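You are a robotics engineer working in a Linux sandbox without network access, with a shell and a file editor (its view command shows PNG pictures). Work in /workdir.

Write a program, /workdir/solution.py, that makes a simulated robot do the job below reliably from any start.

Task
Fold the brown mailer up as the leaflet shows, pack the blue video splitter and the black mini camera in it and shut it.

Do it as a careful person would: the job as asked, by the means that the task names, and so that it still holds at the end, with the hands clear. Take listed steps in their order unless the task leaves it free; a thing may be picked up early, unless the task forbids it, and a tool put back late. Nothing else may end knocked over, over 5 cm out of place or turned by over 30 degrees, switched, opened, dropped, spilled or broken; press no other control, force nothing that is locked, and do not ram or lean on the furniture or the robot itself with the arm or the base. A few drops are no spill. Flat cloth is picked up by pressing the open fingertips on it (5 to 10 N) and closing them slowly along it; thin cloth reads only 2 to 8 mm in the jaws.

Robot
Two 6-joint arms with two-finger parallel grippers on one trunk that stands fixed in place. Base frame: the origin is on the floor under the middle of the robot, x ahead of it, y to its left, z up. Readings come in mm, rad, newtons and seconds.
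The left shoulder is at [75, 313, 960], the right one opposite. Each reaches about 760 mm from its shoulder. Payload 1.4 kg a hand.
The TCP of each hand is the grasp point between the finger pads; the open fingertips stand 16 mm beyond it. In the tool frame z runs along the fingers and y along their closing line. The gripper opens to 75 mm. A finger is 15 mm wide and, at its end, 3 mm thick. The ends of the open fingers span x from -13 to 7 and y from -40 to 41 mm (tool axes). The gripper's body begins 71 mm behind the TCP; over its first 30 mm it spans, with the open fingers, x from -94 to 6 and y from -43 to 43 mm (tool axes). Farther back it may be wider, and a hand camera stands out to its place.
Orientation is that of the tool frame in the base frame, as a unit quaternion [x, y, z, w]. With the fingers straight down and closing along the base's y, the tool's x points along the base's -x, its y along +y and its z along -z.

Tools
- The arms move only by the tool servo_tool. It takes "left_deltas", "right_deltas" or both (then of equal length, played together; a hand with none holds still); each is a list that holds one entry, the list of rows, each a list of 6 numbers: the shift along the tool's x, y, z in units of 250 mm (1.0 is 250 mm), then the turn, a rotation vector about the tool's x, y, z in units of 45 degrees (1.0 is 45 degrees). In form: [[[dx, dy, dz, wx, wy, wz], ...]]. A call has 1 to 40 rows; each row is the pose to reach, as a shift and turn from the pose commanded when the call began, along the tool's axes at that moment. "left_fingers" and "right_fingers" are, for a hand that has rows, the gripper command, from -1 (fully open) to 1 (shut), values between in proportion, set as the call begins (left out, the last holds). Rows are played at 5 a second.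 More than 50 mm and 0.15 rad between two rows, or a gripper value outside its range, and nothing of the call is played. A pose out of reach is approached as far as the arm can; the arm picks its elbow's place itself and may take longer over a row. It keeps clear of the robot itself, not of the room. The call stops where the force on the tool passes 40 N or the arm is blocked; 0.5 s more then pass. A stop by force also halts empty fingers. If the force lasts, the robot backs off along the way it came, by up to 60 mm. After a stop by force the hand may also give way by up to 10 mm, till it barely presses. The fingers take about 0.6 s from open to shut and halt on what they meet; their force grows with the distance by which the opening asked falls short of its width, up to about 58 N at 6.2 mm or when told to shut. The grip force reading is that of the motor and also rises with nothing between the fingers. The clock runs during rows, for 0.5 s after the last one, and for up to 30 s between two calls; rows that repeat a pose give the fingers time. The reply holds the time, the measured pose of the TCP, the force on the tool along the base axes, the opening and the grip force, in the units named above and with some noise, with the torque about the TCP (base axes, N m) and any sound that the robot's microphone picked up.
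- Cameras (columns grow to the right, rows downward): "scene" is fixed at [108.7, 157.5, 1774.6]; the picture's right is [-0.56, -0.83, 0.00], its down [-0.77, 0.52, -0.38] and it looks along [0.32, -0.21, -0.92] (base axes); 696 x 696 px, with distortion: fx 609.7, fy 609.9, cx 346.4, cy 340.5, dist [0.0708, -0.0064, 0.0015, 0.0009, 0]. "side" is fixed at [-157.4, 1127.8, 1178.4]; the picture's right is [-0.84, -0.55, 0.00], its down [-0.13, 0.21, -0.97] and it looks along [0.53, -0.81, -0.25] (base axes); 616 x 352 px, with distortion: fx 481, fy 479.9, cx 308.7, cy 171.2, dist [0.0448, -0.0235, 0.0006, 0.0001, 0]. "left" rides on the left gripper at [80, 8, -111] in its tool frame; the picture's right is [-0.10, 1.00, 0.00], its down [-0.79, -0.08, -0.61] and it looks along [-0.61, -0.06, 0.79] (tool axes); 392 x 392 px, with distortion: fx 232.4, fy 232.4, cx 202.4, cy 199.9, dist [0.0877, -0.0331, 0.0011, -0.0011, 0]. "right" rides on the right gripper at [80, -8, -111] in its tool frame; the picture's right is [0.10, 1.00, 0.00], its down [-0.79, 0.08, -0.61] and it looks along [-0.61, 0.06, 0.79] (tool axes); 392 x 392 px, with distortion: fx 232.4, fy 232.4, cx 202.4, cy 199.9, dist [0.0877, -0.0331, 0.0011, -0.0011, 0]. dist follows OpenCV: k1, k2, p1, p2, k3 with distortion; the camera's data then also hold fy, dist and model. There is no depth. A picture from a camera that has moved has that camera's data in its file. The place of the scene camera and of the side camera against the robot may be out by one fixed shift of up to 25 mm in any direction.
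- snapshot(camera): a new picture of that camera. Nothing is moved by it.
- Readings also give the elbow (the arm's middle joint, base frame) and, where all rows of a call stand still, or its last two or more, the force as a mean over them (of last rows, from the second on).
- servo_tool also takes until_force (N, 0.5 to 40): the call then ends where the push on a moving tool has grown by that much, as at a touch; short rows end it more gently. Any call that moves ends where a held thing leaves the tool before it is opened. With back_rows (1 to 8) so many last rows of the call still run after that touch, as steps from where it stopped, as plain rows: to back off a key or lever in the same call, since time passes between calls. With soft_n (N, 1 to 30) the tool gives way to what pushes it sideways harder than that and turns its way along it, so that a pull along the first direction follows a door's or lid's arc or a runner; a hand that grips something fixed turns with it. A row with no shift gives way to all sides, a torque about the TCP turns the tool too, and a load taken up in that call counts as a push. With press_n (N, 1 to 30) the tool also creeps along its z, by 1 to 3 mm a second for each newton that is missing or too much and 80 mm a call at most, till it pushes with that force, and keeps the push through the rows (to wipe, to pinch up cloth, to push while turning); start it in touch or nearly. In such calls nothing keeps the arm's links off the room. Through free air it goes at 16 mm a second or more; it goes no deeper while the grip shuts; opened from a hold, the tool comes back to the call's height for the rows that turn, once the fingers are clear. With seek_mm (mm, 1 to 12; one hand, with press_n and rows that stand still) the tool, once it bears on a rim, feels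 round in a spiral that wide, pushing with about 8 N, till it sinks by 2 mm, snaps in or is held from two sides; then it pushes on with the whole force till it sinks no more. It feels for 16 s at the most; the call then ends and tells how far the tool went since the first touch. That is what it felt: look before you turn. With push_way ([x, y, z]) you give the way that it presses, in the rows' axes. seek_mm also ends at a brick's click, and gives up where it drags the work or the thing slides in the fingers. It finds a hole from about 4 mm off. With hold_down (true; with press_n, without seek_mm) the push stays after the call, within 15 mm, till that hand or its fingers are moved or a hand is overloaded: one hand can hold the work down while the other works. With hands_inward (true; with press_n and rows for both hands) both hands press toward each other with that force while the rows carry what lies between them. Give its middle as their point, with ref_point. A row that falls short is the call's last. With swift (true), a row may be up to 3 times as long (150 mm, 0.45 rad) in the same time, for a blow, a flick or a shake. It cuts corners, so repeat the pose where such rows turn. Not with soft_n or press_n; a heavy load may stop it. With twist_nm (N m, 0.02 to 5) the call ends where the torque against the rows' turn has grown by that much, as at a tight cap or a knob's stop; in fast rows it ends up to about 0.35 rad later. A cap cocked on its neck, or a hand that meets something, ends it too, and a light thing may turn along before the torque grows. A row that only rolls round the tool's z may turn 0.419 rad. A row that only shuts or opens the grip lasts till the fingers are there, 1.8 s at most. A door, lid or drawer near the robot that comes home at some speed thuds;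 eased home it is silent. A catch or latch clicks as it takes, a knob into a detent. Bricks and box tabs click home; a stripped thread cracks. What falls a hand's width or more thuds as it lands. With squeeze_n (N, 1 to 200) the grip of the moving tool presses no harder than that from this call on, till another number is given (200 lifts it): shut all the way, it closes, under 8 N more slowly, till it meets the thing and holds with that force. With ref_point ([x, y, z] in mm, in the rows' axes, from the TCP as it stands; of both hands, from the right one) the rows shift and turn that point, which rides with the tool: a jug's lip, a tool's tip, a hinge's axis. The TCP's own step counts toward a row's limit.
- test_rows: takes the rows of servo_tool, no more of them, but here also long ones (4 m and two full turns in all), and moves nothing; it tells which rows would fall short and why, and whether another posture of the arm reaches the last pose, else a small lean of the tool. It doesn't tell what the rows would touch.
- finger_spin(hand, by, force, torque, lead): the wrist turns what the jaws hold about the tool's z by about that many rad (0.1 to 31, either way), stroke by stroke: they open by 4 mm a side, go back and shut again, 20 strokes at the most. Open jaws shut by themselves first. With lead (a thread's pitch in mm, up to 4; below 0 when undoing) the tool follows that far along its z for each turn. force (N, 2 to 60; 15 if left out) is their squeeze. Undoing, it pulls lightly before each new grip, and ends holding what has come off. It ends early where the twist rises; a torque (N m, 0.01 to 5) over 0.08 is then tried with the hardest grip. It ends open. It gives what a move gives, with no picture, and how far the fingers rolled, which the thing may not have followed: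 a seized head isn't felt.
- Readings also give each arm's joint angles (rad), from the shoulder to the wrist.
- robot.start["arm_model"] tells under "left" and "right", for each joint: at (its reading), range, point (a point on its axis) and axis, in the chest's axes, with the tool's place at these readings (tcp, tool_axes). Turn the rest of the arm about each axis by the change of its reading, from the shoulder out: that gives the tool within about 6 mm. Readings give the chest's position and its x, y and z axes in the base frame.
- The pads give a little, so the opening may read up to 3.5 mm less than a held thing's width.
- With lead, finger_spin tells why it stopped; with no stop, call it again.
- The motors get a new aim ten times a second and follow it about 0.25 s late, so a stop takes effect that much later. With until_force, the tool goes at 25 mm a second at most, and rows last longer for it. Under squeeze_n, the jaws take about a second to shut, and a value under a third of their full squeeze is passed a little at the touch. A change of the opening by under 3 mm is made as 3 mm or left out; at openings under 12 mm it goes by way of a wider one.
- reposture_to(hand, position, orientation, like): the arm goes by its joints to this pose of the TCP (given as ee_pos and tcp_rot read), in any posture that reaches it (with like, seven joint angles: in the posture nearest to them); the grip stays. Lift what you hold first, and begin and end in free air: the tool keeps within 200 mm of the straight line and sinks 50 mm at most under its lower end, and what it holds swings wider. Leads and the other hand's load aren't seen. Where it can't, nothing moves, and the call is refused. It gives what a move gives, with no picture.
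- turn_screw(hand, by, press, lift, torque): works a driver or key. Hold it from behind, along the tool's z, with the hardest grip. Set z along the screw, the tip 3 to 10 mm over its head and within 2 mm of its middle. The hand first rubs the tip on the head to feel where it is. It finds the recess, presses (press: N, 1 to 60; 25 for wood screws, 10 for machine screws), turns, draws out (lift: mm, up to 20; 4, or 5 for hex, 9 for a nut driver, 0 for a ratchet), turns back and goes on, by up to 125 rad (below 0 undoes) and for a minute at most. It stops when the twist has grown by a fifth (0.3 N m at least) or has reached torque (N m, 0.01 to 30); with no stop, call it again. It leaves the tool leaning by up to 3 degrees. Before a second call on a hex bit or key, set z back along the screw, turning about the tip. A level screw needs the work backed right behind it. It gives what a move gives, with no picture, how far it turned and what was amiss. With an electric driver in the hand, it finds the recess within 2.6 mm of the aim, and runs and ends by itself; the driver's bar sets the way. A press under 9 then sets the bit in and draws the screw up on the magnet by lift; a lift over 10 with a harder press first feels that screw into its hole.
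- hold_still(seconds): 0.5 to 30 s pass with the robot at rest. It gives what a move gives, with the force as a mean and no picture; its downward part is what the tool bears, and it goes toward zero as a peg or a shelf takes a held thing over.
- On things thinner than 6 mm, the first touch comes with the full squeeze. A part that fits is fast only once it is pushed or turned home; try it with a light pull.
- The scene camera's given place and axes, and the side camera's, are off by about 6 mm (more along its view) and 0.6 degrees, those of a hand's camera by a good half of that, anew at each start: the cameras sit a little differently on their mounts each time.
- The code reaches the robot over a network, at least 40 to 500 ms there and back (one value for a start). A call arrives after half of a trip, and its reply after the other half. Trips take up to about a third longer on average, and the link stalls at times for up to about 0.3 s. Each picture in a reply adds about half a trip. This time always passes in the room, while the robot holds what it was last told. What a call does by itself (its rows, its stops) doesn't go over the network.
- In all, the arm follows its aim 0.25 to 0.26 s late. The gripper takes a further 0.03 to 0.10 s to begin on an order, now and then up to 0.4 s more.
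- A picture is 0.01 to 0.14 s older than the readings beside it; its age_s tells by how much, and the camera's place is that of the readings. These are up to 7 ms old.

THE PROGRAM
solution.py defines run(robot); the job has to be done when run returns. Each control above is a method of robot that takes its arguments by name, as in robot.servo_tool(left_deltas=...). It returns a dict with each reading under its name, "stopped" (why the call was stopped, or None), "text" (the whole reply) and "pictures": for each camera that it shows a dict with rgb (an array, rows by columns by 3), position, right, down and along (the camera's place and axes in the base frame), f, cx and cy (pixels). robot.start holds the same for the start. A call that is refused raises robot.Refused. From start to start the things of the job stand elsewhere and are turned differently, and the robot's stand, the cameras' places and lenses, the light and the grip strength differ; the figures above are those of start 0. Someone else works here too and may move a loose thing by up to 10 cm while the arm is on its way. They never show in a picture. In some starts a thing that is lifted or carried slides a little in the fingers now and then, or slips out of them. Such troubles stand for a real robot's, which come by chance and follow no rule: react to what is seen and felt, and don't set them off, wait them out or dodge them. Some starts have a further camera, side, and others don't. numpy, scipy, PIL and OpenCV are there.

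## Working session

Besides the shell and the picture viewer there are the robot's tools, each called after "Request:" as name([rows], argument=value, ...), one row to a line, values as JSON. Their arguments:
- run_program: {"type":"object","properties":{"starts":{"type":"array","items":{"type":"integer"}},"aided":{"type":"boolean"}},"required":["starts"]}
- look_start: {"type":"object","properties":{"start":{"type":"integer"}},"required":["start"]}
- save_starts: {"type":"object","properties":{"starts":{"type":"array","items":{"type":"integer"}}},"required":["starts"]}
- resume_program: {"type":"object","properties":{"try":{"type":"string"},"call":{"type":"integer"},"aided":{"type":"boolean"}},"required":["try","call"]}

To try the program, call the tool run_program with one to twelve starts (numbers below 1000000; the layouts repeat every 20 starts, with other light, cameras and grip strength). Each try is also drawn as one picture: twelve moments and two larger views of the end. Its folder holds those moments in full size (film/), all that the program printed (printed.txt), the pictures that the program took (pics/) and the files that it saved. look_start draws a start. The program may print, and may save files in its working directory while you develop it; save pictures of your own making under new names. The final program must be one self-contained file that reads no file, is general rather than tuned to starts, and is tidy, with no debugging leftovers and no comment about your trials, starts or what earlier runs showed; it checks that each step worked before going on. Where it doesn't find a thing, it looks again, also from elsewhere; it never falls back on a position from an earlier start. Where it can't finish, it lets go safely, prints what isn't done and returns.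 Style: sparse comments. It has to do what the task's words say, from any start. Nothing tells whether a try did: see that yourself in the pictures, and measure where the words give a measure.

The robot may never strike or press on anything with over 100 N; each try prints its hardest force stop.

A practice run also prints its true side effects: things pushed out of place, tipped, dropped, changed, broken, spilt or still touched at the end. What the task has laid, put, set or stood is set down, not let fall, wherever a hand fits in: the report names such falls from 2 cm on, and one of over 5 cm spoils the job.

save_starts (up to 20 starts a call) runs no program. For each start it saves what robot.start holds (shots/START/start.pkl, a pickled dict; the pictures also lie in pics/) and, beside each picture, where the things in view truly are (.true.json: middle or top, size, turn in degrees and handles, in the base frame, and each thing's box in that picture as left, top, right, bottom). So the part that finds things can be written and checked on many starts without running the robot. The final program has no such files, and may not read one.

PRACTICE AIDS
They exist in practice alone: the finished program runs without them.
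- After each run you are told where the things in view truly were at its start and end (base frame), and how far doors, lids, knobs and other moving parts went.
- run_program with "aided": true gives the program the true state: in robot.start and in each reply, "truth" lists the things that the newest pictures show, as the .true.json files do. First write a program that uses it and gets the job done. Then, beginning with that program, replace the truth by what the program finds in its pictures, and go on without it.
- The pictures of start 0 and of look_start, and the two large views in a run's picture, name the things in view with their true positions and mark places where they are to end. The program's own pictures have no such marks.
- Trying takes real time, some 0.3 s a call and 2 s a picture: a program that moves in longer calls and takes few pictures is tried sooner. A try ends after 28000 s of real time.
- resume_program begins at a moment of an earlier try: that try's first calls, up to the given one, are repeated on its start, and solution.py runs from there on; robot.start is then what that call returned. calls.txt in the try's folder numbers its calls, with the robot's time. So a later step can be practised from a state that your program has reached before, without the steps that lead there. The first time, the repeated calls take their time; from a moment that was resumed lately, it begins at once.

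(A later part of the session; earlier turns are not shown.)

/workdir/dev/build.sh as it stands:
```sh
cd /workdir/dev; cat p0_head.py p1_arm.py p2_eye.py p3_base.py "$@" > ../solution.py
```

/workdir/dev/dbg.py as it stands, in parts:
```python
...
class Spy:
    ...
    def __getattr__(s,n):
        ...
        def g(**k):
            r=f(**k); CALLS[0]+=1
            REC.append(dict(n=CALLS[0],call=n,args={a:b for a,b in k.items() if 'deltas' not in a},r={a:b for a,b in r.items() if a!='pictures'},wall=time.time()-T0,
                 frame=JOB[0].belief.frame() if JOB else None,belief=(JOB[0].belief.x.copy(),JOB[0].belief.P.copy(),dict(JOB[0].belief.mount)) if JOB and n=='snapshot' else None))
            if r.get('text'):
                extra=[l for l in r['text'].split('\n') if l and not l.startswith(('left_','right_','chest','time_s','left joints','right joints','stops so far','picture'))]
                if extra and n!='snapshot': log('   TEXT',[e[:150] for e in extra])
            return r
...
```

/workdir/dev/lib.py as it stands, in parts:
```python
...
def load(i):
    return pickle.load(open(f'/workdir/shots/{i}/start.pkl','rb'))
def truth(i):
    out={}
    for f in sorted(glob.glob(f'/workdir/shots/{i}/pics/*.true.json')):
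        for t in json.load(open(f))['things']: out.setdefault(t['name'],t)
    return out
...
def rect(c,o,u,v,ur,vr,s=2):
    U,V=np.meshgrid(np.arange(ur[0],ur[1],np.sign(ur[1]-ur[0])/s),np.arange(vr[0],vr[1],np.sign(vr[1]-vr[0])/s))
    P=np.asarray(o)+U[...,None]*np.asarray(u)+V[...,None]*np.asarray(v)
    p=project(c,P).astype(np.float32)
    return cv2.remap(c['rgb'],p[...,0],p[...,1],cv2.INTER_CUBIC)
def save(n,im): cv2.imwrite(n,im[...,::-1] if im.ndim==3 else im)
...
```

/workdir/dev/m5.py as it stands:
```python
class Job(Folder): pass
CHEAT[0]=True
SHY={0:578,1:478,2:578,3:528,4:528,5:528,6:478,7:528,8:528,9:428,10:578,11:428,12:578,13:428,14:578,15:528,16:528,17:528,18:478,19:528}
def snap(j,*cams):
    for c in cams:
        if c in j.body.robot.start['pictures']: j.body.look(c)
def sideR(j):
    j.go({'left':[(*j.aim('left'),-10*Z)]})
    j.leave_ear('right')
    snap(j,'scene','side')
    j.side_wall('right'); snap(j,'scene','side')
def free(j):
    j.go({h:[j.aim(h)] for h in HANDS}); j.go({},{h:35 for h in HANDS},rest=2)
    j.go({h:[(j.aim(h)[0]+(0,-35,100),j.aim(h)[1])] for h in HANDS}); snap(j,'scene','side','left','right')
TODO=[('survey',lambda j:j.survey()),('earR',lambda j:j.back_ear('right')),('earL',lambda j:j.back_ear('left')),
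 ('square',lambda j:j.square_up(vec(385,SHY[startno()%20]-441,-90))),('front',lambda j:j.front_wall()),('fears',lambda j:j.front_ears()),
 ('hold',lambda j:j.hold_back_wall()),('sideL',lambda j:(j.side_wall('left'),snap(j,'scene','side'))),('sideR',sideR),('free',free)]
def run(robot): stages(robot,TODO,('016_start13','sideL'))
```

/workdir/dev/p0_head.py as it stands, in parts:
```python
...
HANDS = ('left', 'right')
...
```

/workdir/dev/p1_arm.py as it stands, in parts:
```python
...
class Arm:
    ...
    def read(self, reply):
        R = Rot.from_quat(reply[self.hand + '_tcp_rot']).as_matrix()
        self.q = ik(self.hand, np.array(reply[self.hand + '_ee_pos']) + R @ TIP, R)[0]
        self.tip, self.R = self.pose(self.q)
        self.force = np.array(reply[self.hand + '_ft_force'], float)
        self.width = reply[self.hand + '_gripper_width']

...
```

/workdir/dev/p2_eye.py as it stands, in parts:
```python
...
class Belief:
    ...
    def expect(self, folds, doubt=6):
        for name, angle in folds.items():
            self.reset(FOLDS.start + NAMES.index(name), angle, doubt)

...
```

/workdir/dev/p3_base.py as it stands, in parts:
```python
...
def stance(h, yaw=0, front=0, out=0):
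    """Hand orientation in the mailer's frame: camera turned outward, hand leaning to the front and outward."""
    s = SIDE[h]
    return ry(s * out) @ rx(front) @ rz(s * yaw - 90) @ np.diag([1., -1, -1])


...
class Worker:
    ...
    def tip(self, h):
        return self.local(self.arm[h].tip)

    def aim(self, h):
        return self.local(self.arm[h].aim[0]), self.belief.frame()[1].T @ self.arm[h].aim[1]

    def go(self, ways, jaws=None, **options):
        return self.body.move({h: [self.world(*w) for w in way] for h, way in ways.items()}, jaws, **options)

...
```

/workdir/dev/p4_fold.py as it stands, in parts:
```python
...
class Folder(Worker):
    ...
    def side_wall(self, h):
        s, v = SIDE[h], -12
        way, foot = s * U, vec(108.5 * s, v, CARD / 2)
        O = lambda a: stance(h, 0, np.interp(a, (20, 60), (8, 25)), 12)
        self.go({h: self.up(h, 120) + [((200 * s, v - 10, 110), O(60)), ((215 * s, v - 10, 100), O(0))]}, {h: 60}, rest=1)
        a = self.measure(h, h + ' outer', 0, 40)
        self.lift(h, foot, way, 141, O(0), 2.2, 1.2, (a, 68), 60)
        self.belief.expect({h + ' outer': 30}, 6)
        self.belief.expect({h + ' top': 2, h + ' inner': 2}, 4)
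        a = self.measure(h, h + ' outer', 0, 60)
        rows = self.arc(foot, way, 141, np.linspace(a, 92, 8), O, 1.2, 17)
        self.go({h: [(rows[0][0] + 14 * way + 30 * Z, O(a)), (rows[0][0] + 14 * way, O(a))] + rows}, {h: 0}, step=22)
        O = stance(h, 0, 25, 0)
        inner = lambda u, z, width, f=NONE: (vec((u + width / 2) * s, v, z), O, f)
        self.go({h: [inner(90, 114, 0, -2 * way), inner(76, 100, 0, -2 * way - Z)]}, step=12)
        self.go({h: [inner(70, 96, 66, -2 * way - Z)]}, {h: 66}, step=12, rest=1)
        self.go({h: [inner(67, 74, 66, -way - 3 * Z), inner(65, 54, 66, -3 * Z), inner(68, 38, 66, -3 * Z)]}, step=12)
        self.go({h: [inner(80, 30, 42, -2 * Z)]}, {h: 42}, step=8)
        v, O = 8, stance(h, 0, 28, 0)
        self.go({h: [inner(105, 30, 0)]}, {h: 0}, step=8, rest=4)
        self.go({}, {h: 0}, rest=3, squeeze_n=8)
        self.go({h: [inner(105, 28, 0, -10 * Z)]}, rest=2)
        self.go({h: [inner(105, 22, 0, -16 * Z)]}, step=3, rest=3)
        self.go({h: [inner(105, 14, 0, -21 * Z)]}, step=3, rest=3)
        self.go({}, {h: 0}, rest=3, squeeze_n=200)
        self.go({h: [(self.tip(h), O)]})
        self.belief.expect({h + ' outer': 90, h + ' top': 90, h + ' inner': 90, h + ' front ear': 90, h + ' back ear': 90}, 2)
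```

```bash
cd /workdir/dev; python3 - <<'E'
s=open('p4_fold.py').read()
a=s.index("        self.go({h: [inner(90, 114, 0"); b=s.index("        self.belief.expect({h + ' outer': 90")
s=s[:a]+'''        self.go({h: [inner(92, 110, 0, -2 * way), inner(82, 98, 0, -2 * way - Z)]}, step=12)
        self.go({h: [inner(78, 95, 60, -2 * way - Z)]}, {h: 60}, step=12, rest=1)
        self.go({h: [inner(77, 74, 60, -way - 4 * Z), inner(72, 55, 60, -4 * Z), inner(70, 38, 60, -3 * Z)]}, step=12)
        v, O = 34, stance(h, 0, 47, 0)
        self.go({h: [inner(80, 33, 42, -Z)]}, {h: 42}, step=12, rest=1)
        self.go({h: [inner(105, 31, 0)]}, {h: 0}, step=8, rest=3)
        self.go({}, {h: 0}, rest=1, squeeze_n=6)
        self.go({h: [inner(105, 26, 0, -12 * Z), inner(105, 18, 0, -16 * Z)]}, step=3, rest=2)
        self.go({h: [inner(105, 16, 0, -24 * Z)]}, step=3, rest=3)
        self.go({h: [(self.tip(h) + 2 * Z, O)]}, {h: 0}, squeeze_n=200)
'''+s[b:]
open('p4_fold.py','w').write(s)
s=open('m5.py').read()
s=s.replace("j.go({h:[(j.aim(h)[0]+(0,-35,100),j.aim(h)[1])] for h in HANDS})","j.go({h:[(j.aim(h)[0]+(0,-25,85),stance(h,0,35))] for h in HANDS})")
open('m5.py','w').write(s)
E
sh build.sh p4_fold.py dbg.py m5.py; python3 dry.py 0 13
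```

```text
   rock:9 right margin 0.00 row 8 [1.04, 1.32, 0.24, 1.52, 2.34, 0.93] [394.0, 93.0, 867.0]
   rock:10 right margin 0.00 row 0 [1.03, 1.29, 0.24, 1.51, 2.33, 0.92] [398.0, 93.0, 883.0]
   side_wall:21 left platform 3
   side_wall:22 left platform 0
   side_wall:23 left platform 0
   side_wall:22 right platform 4
start 0 time 277 calls 129
   side_wall:22 left platform 0
   side_wall:23 left platform 7
   side_wall:22 right platform 0
   side_wall:23 right platform 4
start 13 time 267 calls 122
```

Request:
resume_program(try="016_start13", call=112, aided=true)

```text
start 13: the program ran to its end; ended at 322 s after 38 calls; force stops 0; side effects: none; picture: runs/021_start13/film.png
truly, at the start (base frame, mm): brown mailer middle [376.0, 4.0, 741.0], turned -97.0 degrees; blue video splitter middle [643.0, -294.0, 750.0], turned -82.0 degrees; brown mailer inside top [380.0, 3.0, 743.0], turned -97.0 degrees; black mini camera middle [660.0, 191.0, 751.0], turned 100.0 degrees; folded work shorts middle [408.0, 428.0, 764.0], turned -89.0 degrees; folded work shorts middle [402.0, 419.0, 748.0], turned -91.0 degrees; top tool cabinet drawer middle [551.0, -750.0, 872.0], slid to 0.0 (shut 0.0, open 375.0); brown mailer left inner wall middle [403.0, 219.0, 741.0], turned to 0.0 degrees (shut 90.0, open 0.0); second tool cabinet drawer middle [551.0, -750.0, 779.0], slid to 0.0 (shut 0.0, open 375.0); brown mailer right inner wall middle [348.0, -211.0, 741.0], turned to 0.0 degrees (shut 90.0, open 0.0); brown mailer left wall top middle [398.0, 182.0, 741.0], turned to 0.0 degrees (shut 90.0, open 0.0); brown mailer right wall top middle [353.0, -175.0, 741.0], turned to 0.0 degrees (shut 90.0, open 0.0); third tool cabinet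 drawer middle [551.0, -750.0, 685.0], slid to 0.0 (shut 0.0, open 375.0); brown mailer left front ear middle [301.0, 146.0, 741.0], turned to -0.0 degrees (shut 90.0, open 0.0); brown mailer left outer wall middle [394.0, 145.0, 741.0], turned to -0.0 degrees (shut 90.0, open 0.0); brown mailer right outer wall middle [358.0, -137.0, 741.0], turned to -0.0 degrees (shut 90.0, open 0.0)
truly, at the end (base frame, mm): brown mailer middle [388.0, -11.0, 741.0], turned -87.0 degrees; blue video splitter middle [643.0, -294.0, 750.0], turned -82.0 degrees; brown mailer inside top [392.0, -10.0, 743.0], turned -87.0 degrees; black mini camera middle [660.0, 191.0, 751.0], turned 100.0 degrees; brown mailer right wall top middle [394.0, -116.0, 810.0], turned to 90.2 degrees (shut 90.0, open 0.0); brown mailer left wall top middle [381.0, 94.0, 810.0], turned to 88.6 degrees (shut 90.0, open 0.0); brown mailer right outer wall middle [394.0, -119.0, 776.0], turned to 89.6 degrees (shut 90.0, open 0.0); brown mailer right inner wall middle [394.0, -112.0, 776.0], turned to 89.2 degrees (shut 90.0, open 0.0); brown mailer right front ear middle [361.0, -118.0, 775.0], turned to 89.5 degrees (shut 90.0, open 0.0); brown mailer left inner wall middle [382.0, 91.0, 776.0], turned to 90.8 degrees (shut 90.0, open 0.0); brown mailer left outer wall middle [381.0, 98.0, 776.0], turned to 89.6 degrees (shut 90.0, open 0.0); brown mailer left front ear middle [348.0, 92.0, 775.0], turned to 89.5 degrees (shut 90.0, open 0.0); brown mailer right lid wing middle [457.0, -129.0, 867.0], turned to -0.8 degrees (shut 90.0, open 0.0); brown mailer left lid wing middle [442.0, 115.0, 867.0], turned to -1.3 degrees (shut 90.0, open 0.0); brown mailer right back ear middle [427.0, -114.0, 775.0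], turned to 89.5 degrees (shut 90.0, open 0.0); brown mailer left back ear middle [414.0, 96.0, 775.0], turned to 89.5 degrees (shut 90.0, open 0.0)
truly, parts that move: top tool cabinet drawer slides from 0 (shut) to 375 (open) mm: 0 at the start, 0 to 0 on the way, 0 at the end; brown mailer left inner wall turns from 90 (shut) to 0 (open) degrees: 0 at the start, 0 to 112.5 on the way, 90.8 at the end; second tool cabinet drawer slides from 0 (shut) to 375 (open) mm: 0 at the start, 0 to 0 on the way, 0 at the end; brown mailer right inner wall turns from 90 (shut) to 0 (open) degrees: 0 at the start, 0 to 106.3 on the way, 89.2 at the end; brown mailer left wall top turns from 90 (shut) to 0 (open) degrees: 0 at the start, 0 to 89.1 on the way, 88.6 at the end; brown mailer right wall top turns from 90 (shut) to 0 (open) degrees: 0 at the start, 0 to 98.1 on the way, 90.2 at the end; third tool cabinet drawer slides from 0 (shut) to 375 (open) mm: 0 at the start, 0 to 0 on the way, 0 at the end; brown mailer left front ear turns from 90 (shut) to 0 (open) degrees: -0 at the start, -0 to 94 on the way, 89.5 at the end
```

```bash
cd /workdir; ls runs | tail -1; grep -v "  see" runs/021*/log.txt | grep -E "^(side_wall:(1[4-9]|2|3)|free|   TEXT|==)" | sed -E 's/ (bw|fw|.be|.fe)=[0-9]+//g' | cut -c1-190
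```

```text
021_start13
== sideL call 112 wall 1
side_wall:14 #120 259s L -76,-9,102 e6,3,4 F-4,-2,2 w0/41 liw=15 low=90 lwt=36 row=16 @389,-14,-86
side_wall:15 #121 261s L -91,-8,102 e17,4,7 F3,2,0 w60/0 liw=11 low=90 lwt=50 row=16 @389,-15,-86
side_wall:16 #122 263s L -96,-14,36 e4,-2,-2 F-0,1,2 w60/0 liw=62 low=89 lwt=76 row=16 @389,-15,-86
side_wall:18 #123 265s L -93,26,29 e8,-8,-4 F1,-0,2 w42/0 liw=74 low=88 lwt=76 row=15 @389,-14,-86
side_wall:19 #124 267s L -104,30,28 e1,-4,-3 F0,-2,5 w8/59 liw=112 low=90 lwt=68 row=15 @390,-15,-87
side_wall:20 #125 268s L -104,30,29 e1,-4,-2 F2,-2,3 w9/10 liw=112 low=90 lwt=68 row=15 @391,-15,-87
   TEXT ['heard: click, click']
side_wall:21 #126 271s L -104,24,16 e1,-10,-2 F1,-3,24 w9/6 liw=100 low=90 lwt=80 row=15 @391,-15,-87
side_wall:22 #127 273s L -105,19,9 e-0,-15,-7 F1,0,28 w9/6 liw=94 low=90 lwt=86 row=15 @391,-15,-87
side_wall:23 #128 275s L -101,26,23 e4,7,12 F-1,5,12 w8/58 liw=94 low=90 lwt=87 row=15 @390,-15,-87 tilt 1
== sideR call 128 wall 76
side_wall:14 #139 301s R 77,-9,100 e-5,3,2 F3,-2,2 w0/45 liw=92 low=90 lwt=88 riw=13 row=90 rwt=40 @391,-14,-86 tilt 3
side_wall:15 #140 303s R 94,-8,99 e-14,4,4 F-1,2,1 w60/0 liw=92 low=90 lwt=88 riw=10 row=90 rwt=52 @390,-15,-86 tilt 3
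side_wall:16 #141 305s R 98,-15,36 e-2,-3,-2 F0,0,3 w60/0 liw=92 low=90 lwt=88 riw=38 row=89 rwt=98 @390,-15,-86 tilt 3
side_wall:18 #142 307s R 94,26,27 e-7,-8,-6 F-2,0,3 w42/1 liw=92 low=90 lwt=88 riw=49 row=89 rwt=98 @390,-15,-86 tilt 3
side_wall:19 #143 308s R 107,31,28 e2,-3,-3 F1,0,2 w8/59 liw=92 low=90 lwt=88 riw=106 row=90 rwt=74 @392,-14,-85 tilt 3
side_wall:20 #144 310s R 107,31,28 e2,-3,-3 F1,-2,1 w9/10 liw=92 low=90 lwt=89 riw=106 row=90 rwt=74 @392,-14,-85 tilt 3
   TEXT ['heard: click, click']
side_wall:21 #145 312s R 108,22,12 e3,-12,-6 F1,-1,23 w9/5 liw=92 low=90 lwt=89 riw=90 row=90 rwt=90 @391,-14,-86 tilt 2
side_wall:22 #146 314s R 108,17,5 e3,-17,-11 F-1,0,29 w9/6 liw=92 low=90 lwt=89 riw=90 row=90 rwt=91 @391,-14,-86 tilt 2
side_wall:23 #147 316s R 106,25,21 e-2,9,14 F-0,2,19 w8/59 liw=91 low=90 lwt=89 riw=90 row=90 rwt=90 @391,-14,-86 tilt 5
== free call 147 wall 161
free:1 #148 317s L -102,22,28 e2,7,17 F-4,-5,9 w8/59 | R 107,25,22 e-1,9,15 F2,1,18 w8/58 liw=91 low=90 lwt=89 riw=90 row=90 rwt=90 @392,-15,-86 tilt 5
free:1 #149 320s L -96,23,26 e8,8,15 F-1,-2,6 w36/1 | R 107,27,24 e-1,10,17 F1,0,1 w36/0 liw=91 low=90 lwt=89 riw=89 row=90 rwt=90 @388,-11,-87
free:2 #150 322s L -104,-10,98 e-0,-0,2 F-3,-2,-2 w36/0 | R 108,-10,91 e0,-1,-1 F-0,0,-2 w36/0 liw=91 low=90 lwt=89 riw=89 row=90 rwt=90 @388,-11,-87
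== end call 150 wall 170
```

```bash
cd /workdir/dev; cat > t7.py <<'E'
from lib import *
ims=[]
for i in (0,2,4,9,10,11,13,15,17,18):
    c=load(i)['pictures']['scene']
    im=rect(c,(0,0,740),(0,-1,0),(1,0,0),(-560,480),(900,100),.36)
    ims.append(cv2.putText(np.ascontiguousarray(im),str(i),(4,16),0,.6,(0,255,0),2))
save('/tmp/a.png',np.vstack([np.hstack(ims[k:k+5]) for k in (0,5)]))
o=[]
for n in ('blue video splitter','black mini camera'):
    r=[]
    for i in range(0,20,2):
        c=load(i)['pictures']['scene']; t=truth(i)[n]; x,y,z=t['centre']
        r.append(rect(c,(x,y,760),(0,-1,0),(1,0,0),(-75,75),(75,-75),1.25)[:187,:187])
    o.append(np.hstack(r))
a=cv2.imread('/tmp/a.png')[...,::-1]; b=np.vstack(o); W=min(a.shape[1],b.shape[1])
save('/tmp/a.png',np.vstack([a[:,:W],b[:,:W]]))
E
python3 t7.py
```

```text
(no output)
```

View /tmp/a.png

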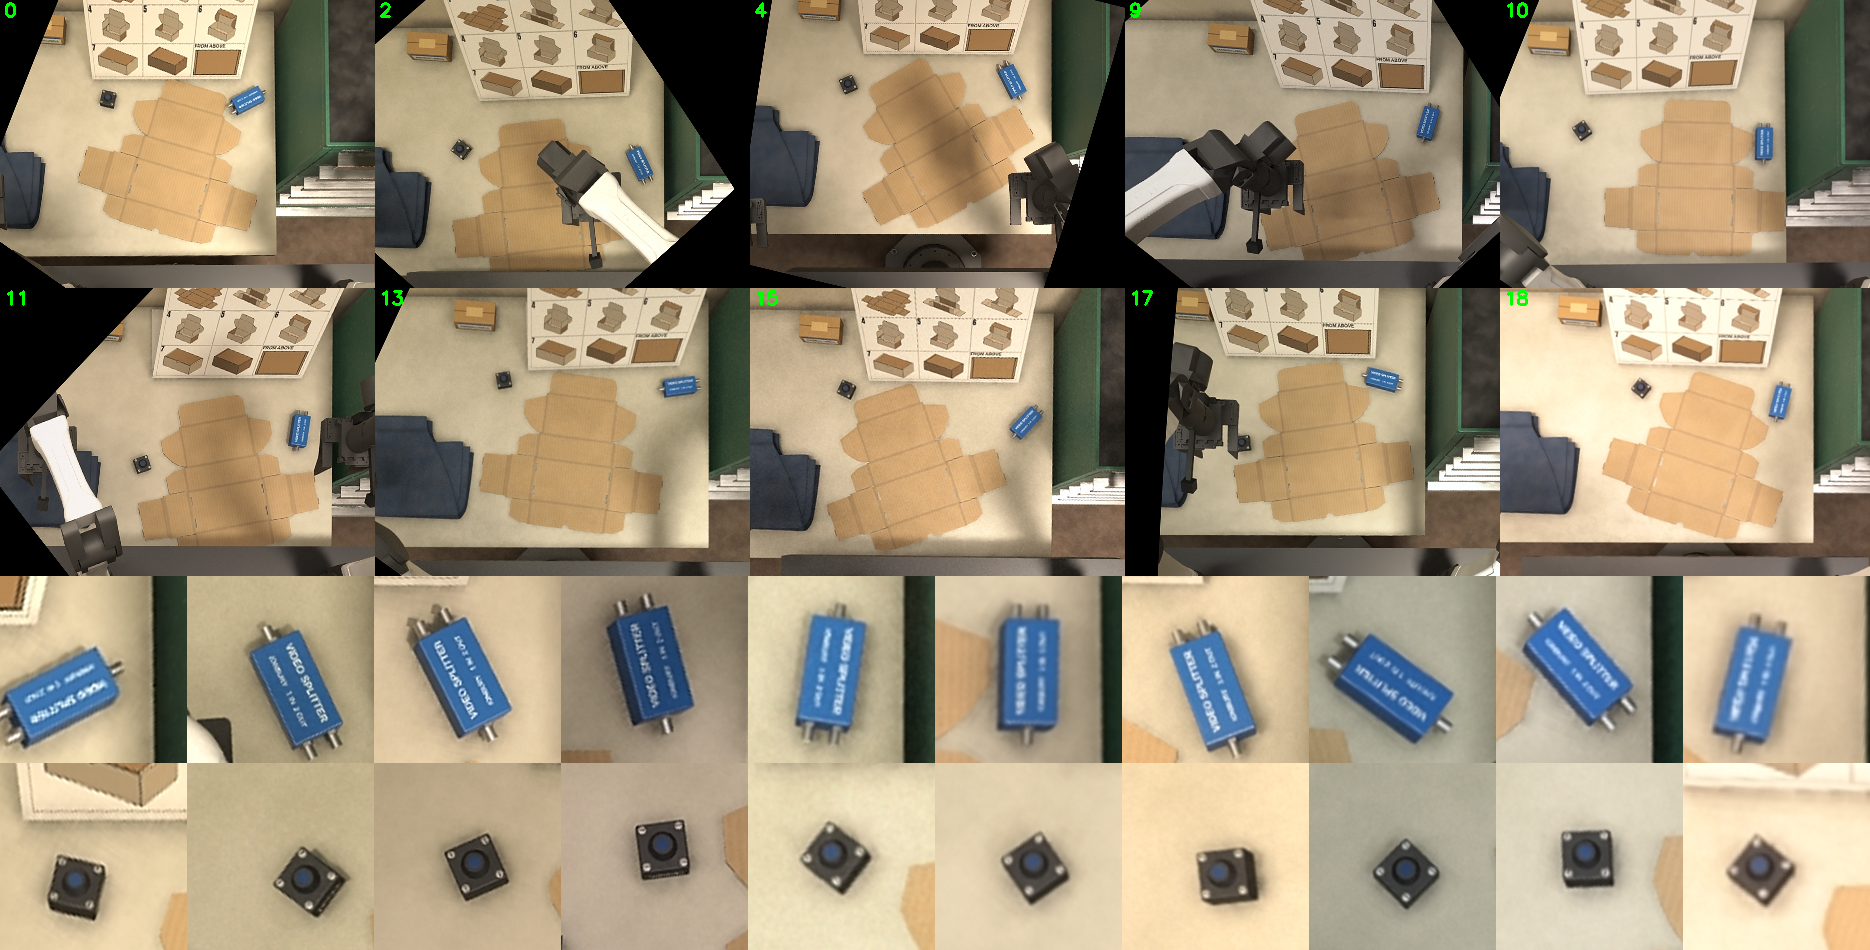

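```bash
cd /workdir/dev; ls; cat build.sh; cat p0_head.py p1_arm.py
```

```text
a.py
base0.py
build.sh
dbg.py
dry.py
e1.py
e2.py
e3.py
e4.py
e5.py
e6.py
e7.py
kin.py
lib.py
m1.py
m2.py
m3.py
m4.py
m5.py
m6.py
mont.py
p0_head.py
p1_arm.py
p2_eye.py
p3_base.py
p3_job.py
p3_old.py
p4_fold.py
t1.py
t2.py
t3.py
t4.py
t5.py
t6.py
t7.py
vt.py
x0.py
cd /workdir/dev; cat p0_head.py p1_arm.py p2_eye.py p3_base.py "$@" > ../solution.py
from collections import namedtuple

import cv2
import numpy as np
from scipy.optimize import least_squares
from scipy.spatial.transform import Rotation as Rot

HANDS = ('left', 'right')
SIGN = {'left': 1, 'right': -1}
DOWN = np.diag([-1., 1, -1])
TIP = np.array([0., 0, 16])
TABLE = 740.


class Failed(Exception):
    pass


def vec(*a):
    return np.array(a, float)


def ex(w):
    return Rot.from_rotvec(w).as_matrix()


def rv(R):
    return Rot.from_matrix(R).as_rotvec()


def rx(a):
    c, s = np.cos(np.radians(a)), np.sin(np.radians(a))
    return np.array([[1, 0, 0], [0, c, -s], [0, s, c]])


def ry(a):
    c, s = np.cos(np.radians(a)), np.sin(np.radians(a))
    return np.array([[c, 0, s], [0, 1, 0], [-s, 0, c]])


def rz(a):
    c, s = np.cos(np.radians(a)), np.sin(np.radians(a))
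    return np.array([[c, -s, 0], [s, c, 0], [0, 0, 1]])


# ---------------------------------------------------------------- arms

LOW = vec(-2.583, -1.536, 0.035, -1.536, 0.035, -2.059)
HIGH = vec(3.019, 2.059, 3.054, 1.536, 3.107, 2.059)
STIFF = vec(80, 80, 80, 10, 10, 10) * 1000           # N mm per rad
DEAD = np.radians([.25, .72, .48, .4, .3, .33])      # joint friction, as an angle
WRIST = vec(-44, 0, -166.3)


def fk(hand, q):
    """Fingertip, orientation, joint points and joint axes."""
    s, d = SIGN[hand], np.degrees(q)
    foot = vec(60, 300 * s, 960)
    R = rz(-s * d[0])
    across, shoulder = R[:, 1], foot + R @ (20, 0, 0)
    R = R @ ry(d[1])
    elbow = shoulder + R @ (0, 0, 264)
    R = R @ ry(d[2] - 90)
    knuckle = elbow + R @ (245, 0, 60)
    R = R @ ry(d[3] - 90)
    wrist, fifth = knuckle + R @ (0, 0, -74), s * R[:, 0]
    R = R @ rx(s * (d[4] - 90)) @ rz(s * d[5])
    axes = np.array([(0, 0, -s), across, across, across, fifth, s * R[:, 2]])
    R = R @ DOWN
    return wrist + R @ (TIP - WRIST), R, np.array([foot, shoulder, elbow, knuckle, wrist, wrist]), axes


def ik(hand, tip, R):
    """Joint angles and how far they stay from their ends (rad)."""
    s = SIGN[hand]
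    w = tip + R @ (WRIST - TIP) - (60, 300 * s, 960)
    azimuth = np.arctan2(w[1], w[0])
    M = rz(-np.degrees(azimuth)) @ R @ DOWN
    pitch, yaw, roll = np.arctan2(M[0, 2], M[2, 2]), -np.arcsin(np.clip(M[1, 2], -1, 1)), np.arctan2(M[1, 0], M[1, 1])
    x, z = np.hypot(w[0], w[1]) - 20 + 74 * np.sin(pitch), w[2] + 74 * np.cos(pitch)
    fore = np.hypot(245, 60)
    c = (x * x + z * z - 264 ** 2 - fore ** 2) / (2 * 264 * fore)
    bend = np.arccos(np.clip(c, -1, 1))
    q2 = np.arctan2(x, z) - np.arctan2(fore * np.sin(bend), 264 + fore * np.cos(bend))
    q3 = bend + np.arctan2(60, 245)
    q = vec(-s * azimuth, q2, q3, pitch + np.pi - q2 - q3, np.pi / 2 + s * yaw, s * roll)
    return q, min((q - LOW).min(), (HIGH - q).min(), (1 - c) * 5)


def jacobian(hand, q):
    tip, _, points, axes = fk(hand, q)
    return np.c_[np.cross(axes, tip - points), axes].T


class Arm:
    """One arm: turns wanted fingertip poses and pushes into commands for its soft joints."""

    def __init__(self, hand, reply):
        self.hand, self.offset, self.slack = hand, np.zeros(6), np.zeros(3)
        self.read(reply)
        self.sync()
        self.lost = False

    def pose(self, q):
        tip, R = fk(self.hand, q + self.offset)[:2]
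        return tip + self.slack, R

    def read(self, reply):
        R = Rot.from_quat(reply[self.hand + '_tcp_rot']).as_matrix()
        self.q = ik(self.hand, np.array(reply[self.hand + '_ee_pos']) + R @ TIP, R)[0]
        self.tip, self.R = self.pose(self.q)
        self.force = np.array(reply[self.hand + '_ft_force'], float)
        self.width = reply[self.hand + '_gripper_width']

    def sync(self):
        self.sent = fk(self.hand, self.q)[:2]
        self.aim = (self.tip, self.R, np.zeros(6))
        self.q_aim, self.drag, self.lost = self.q, np.zeros(6), True

    def anchor(self):
        """After a stop the command is unknown; hanging free, the arm shows where it is."""
        if self.lost and not self.aim[2].any() and self.tip[2] > TABLE + 80:
            self.sent, self.lost = fk(self.hand, self.q + DEAD * self.drag)[:2], False

    def correct(self, error):
        self.offset, self.slack = np.radians(error[:6]), error[6:9].copy()
        self.tip, self.R = self.pose(self.q)
        self.aim = (*self.pose(self.q_aim), self.aim[2])

    def plan(self, way, step, turn):
        """Wanted (tip, R, push) for every row."""
        rows, (p0, R0, f0) = [], self.aim
        for p, R, f, *own in way:
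            w, f = rv(R0.T @ R), np.r_[f, 0, 0, 0][:6]
            n = max(np.linalg.norm(p - p0) / (own[0] if own else step), np.linalg.norm(w) / turn,
                    np.linalg.norm((f - f0)[:3]) / 5, 1)
            n = int(np.ceil(n - 1e-3))
            rows += [(p0 + (p - p0) * k / n, R0 @ ex(w * k / n), f0 + (f - f0) * k / n) for k in range(1, n + 1)]
            p0, R0, f0 = p, R, f
        return rows

    def command(self, row):
        q = ik(self.hand, row[0] - self.slack, row[1])[0] - self.offset
        self.drag = np.clip(self.drag + (q - self.q_aim) / np.radians(.15), -1, 1)
        self.aim, self.q_aim = row, q
        q = q + DEAD * self.drag + jacobian(self.hand, q).T @ row[2] / STIFF
        return fk(self.hand, np.clip(q, LOW + .02, HIGH - .02))[:2]

    def delta(self, pose, since):
        (p, R), (p0, R0) = pose, since
        return np.r_[R0.T @ (p - R @ TIP - p0 + R0 @ TIP) / 250, rv(R0.T @ R) / (np.pi / 4)]


class Body:
    def __init__(self, robot):
        self.robot, self.reply = robot, robot.start
        self.arm = {h: Arm(h, robot.start) for h in HANDS}
        self.heard = ''

    def take(self, reply):
        self.reply = reply
        for arm in self.arm.values():
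            arm.read(reply)

    def move(self, ways, jaws=None, step=42, turn=.12, rest=0, **options):
        """Plays ways of (tip, R, push) for one hand or both; False if cut short."""
        ways = dict(ways)
        for h in jaws or {}:
            ways.setdefault(h, [self.arm[h].aim])
        rows = {h: self.arm[h].plan(way, step, turn) for h, way in ways.items()}
        count = max(map(len, rows.values())) + rest
        poses = {h: [self.arm[h].command(r[min(k, len(r) - 1)]) for k in range(count)] for h, r in rows.items()}
        played, last = [], {h: self.arm[h].sent for h in poses}
        for k in range(count):
            now = {h: poses[h][k] for h in poses}
            d = np.array([self.arm[h].delta(now[h], last[h]) for h in now])
            n = int(max(np.linalg.norm(d[:, :3], axis=1).max() / .19, np.linalg.norm(d[:, 3:], axis=1).max() / .18)) + 1
            played += [{h: (last[h][0] + (now[h][0] - last[h][0]) * j / n,
                            last[h][1] @ ex(rv(last[h][1].T @ now[h][1]) * j / n)) for h in now} for j in range(1, n + 1)]
            last = now
        for k in range(0, len(played), 40):
            part, args = played[k:k + 40], dict(options)
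            for h in poses:
                arm = self.arm[h]
                args[h + '_deltas'] = [[arm.delta(row[h], arm.sent).tolist() for row in part]]
                if jaws and h in jaws:
                    args[h + '_fingers'] = float(np.clip(1 - jaws[h] / 37.5, -1, 1))
                arm.sent = part[-1][h]
            self.take(self.robot.servo_tool(**args))
            self.heard += self.reply['text']
            if self.reply['stopped'] or 'out of reach' in self.reply['text']:
                for h in HANDS if self.reply['stopped'] else poses:
                    self.arm[h].sync()
                return False
        for h in poses:
            self.arm[h].anchor()
        return True

    def wait(self, seconds):
        self.take(self.robot.hold_still(seconds=seconds))

    def look(self, camera):
        return self.robot.snapshot(camera=camera)['pictures'][camera]
```

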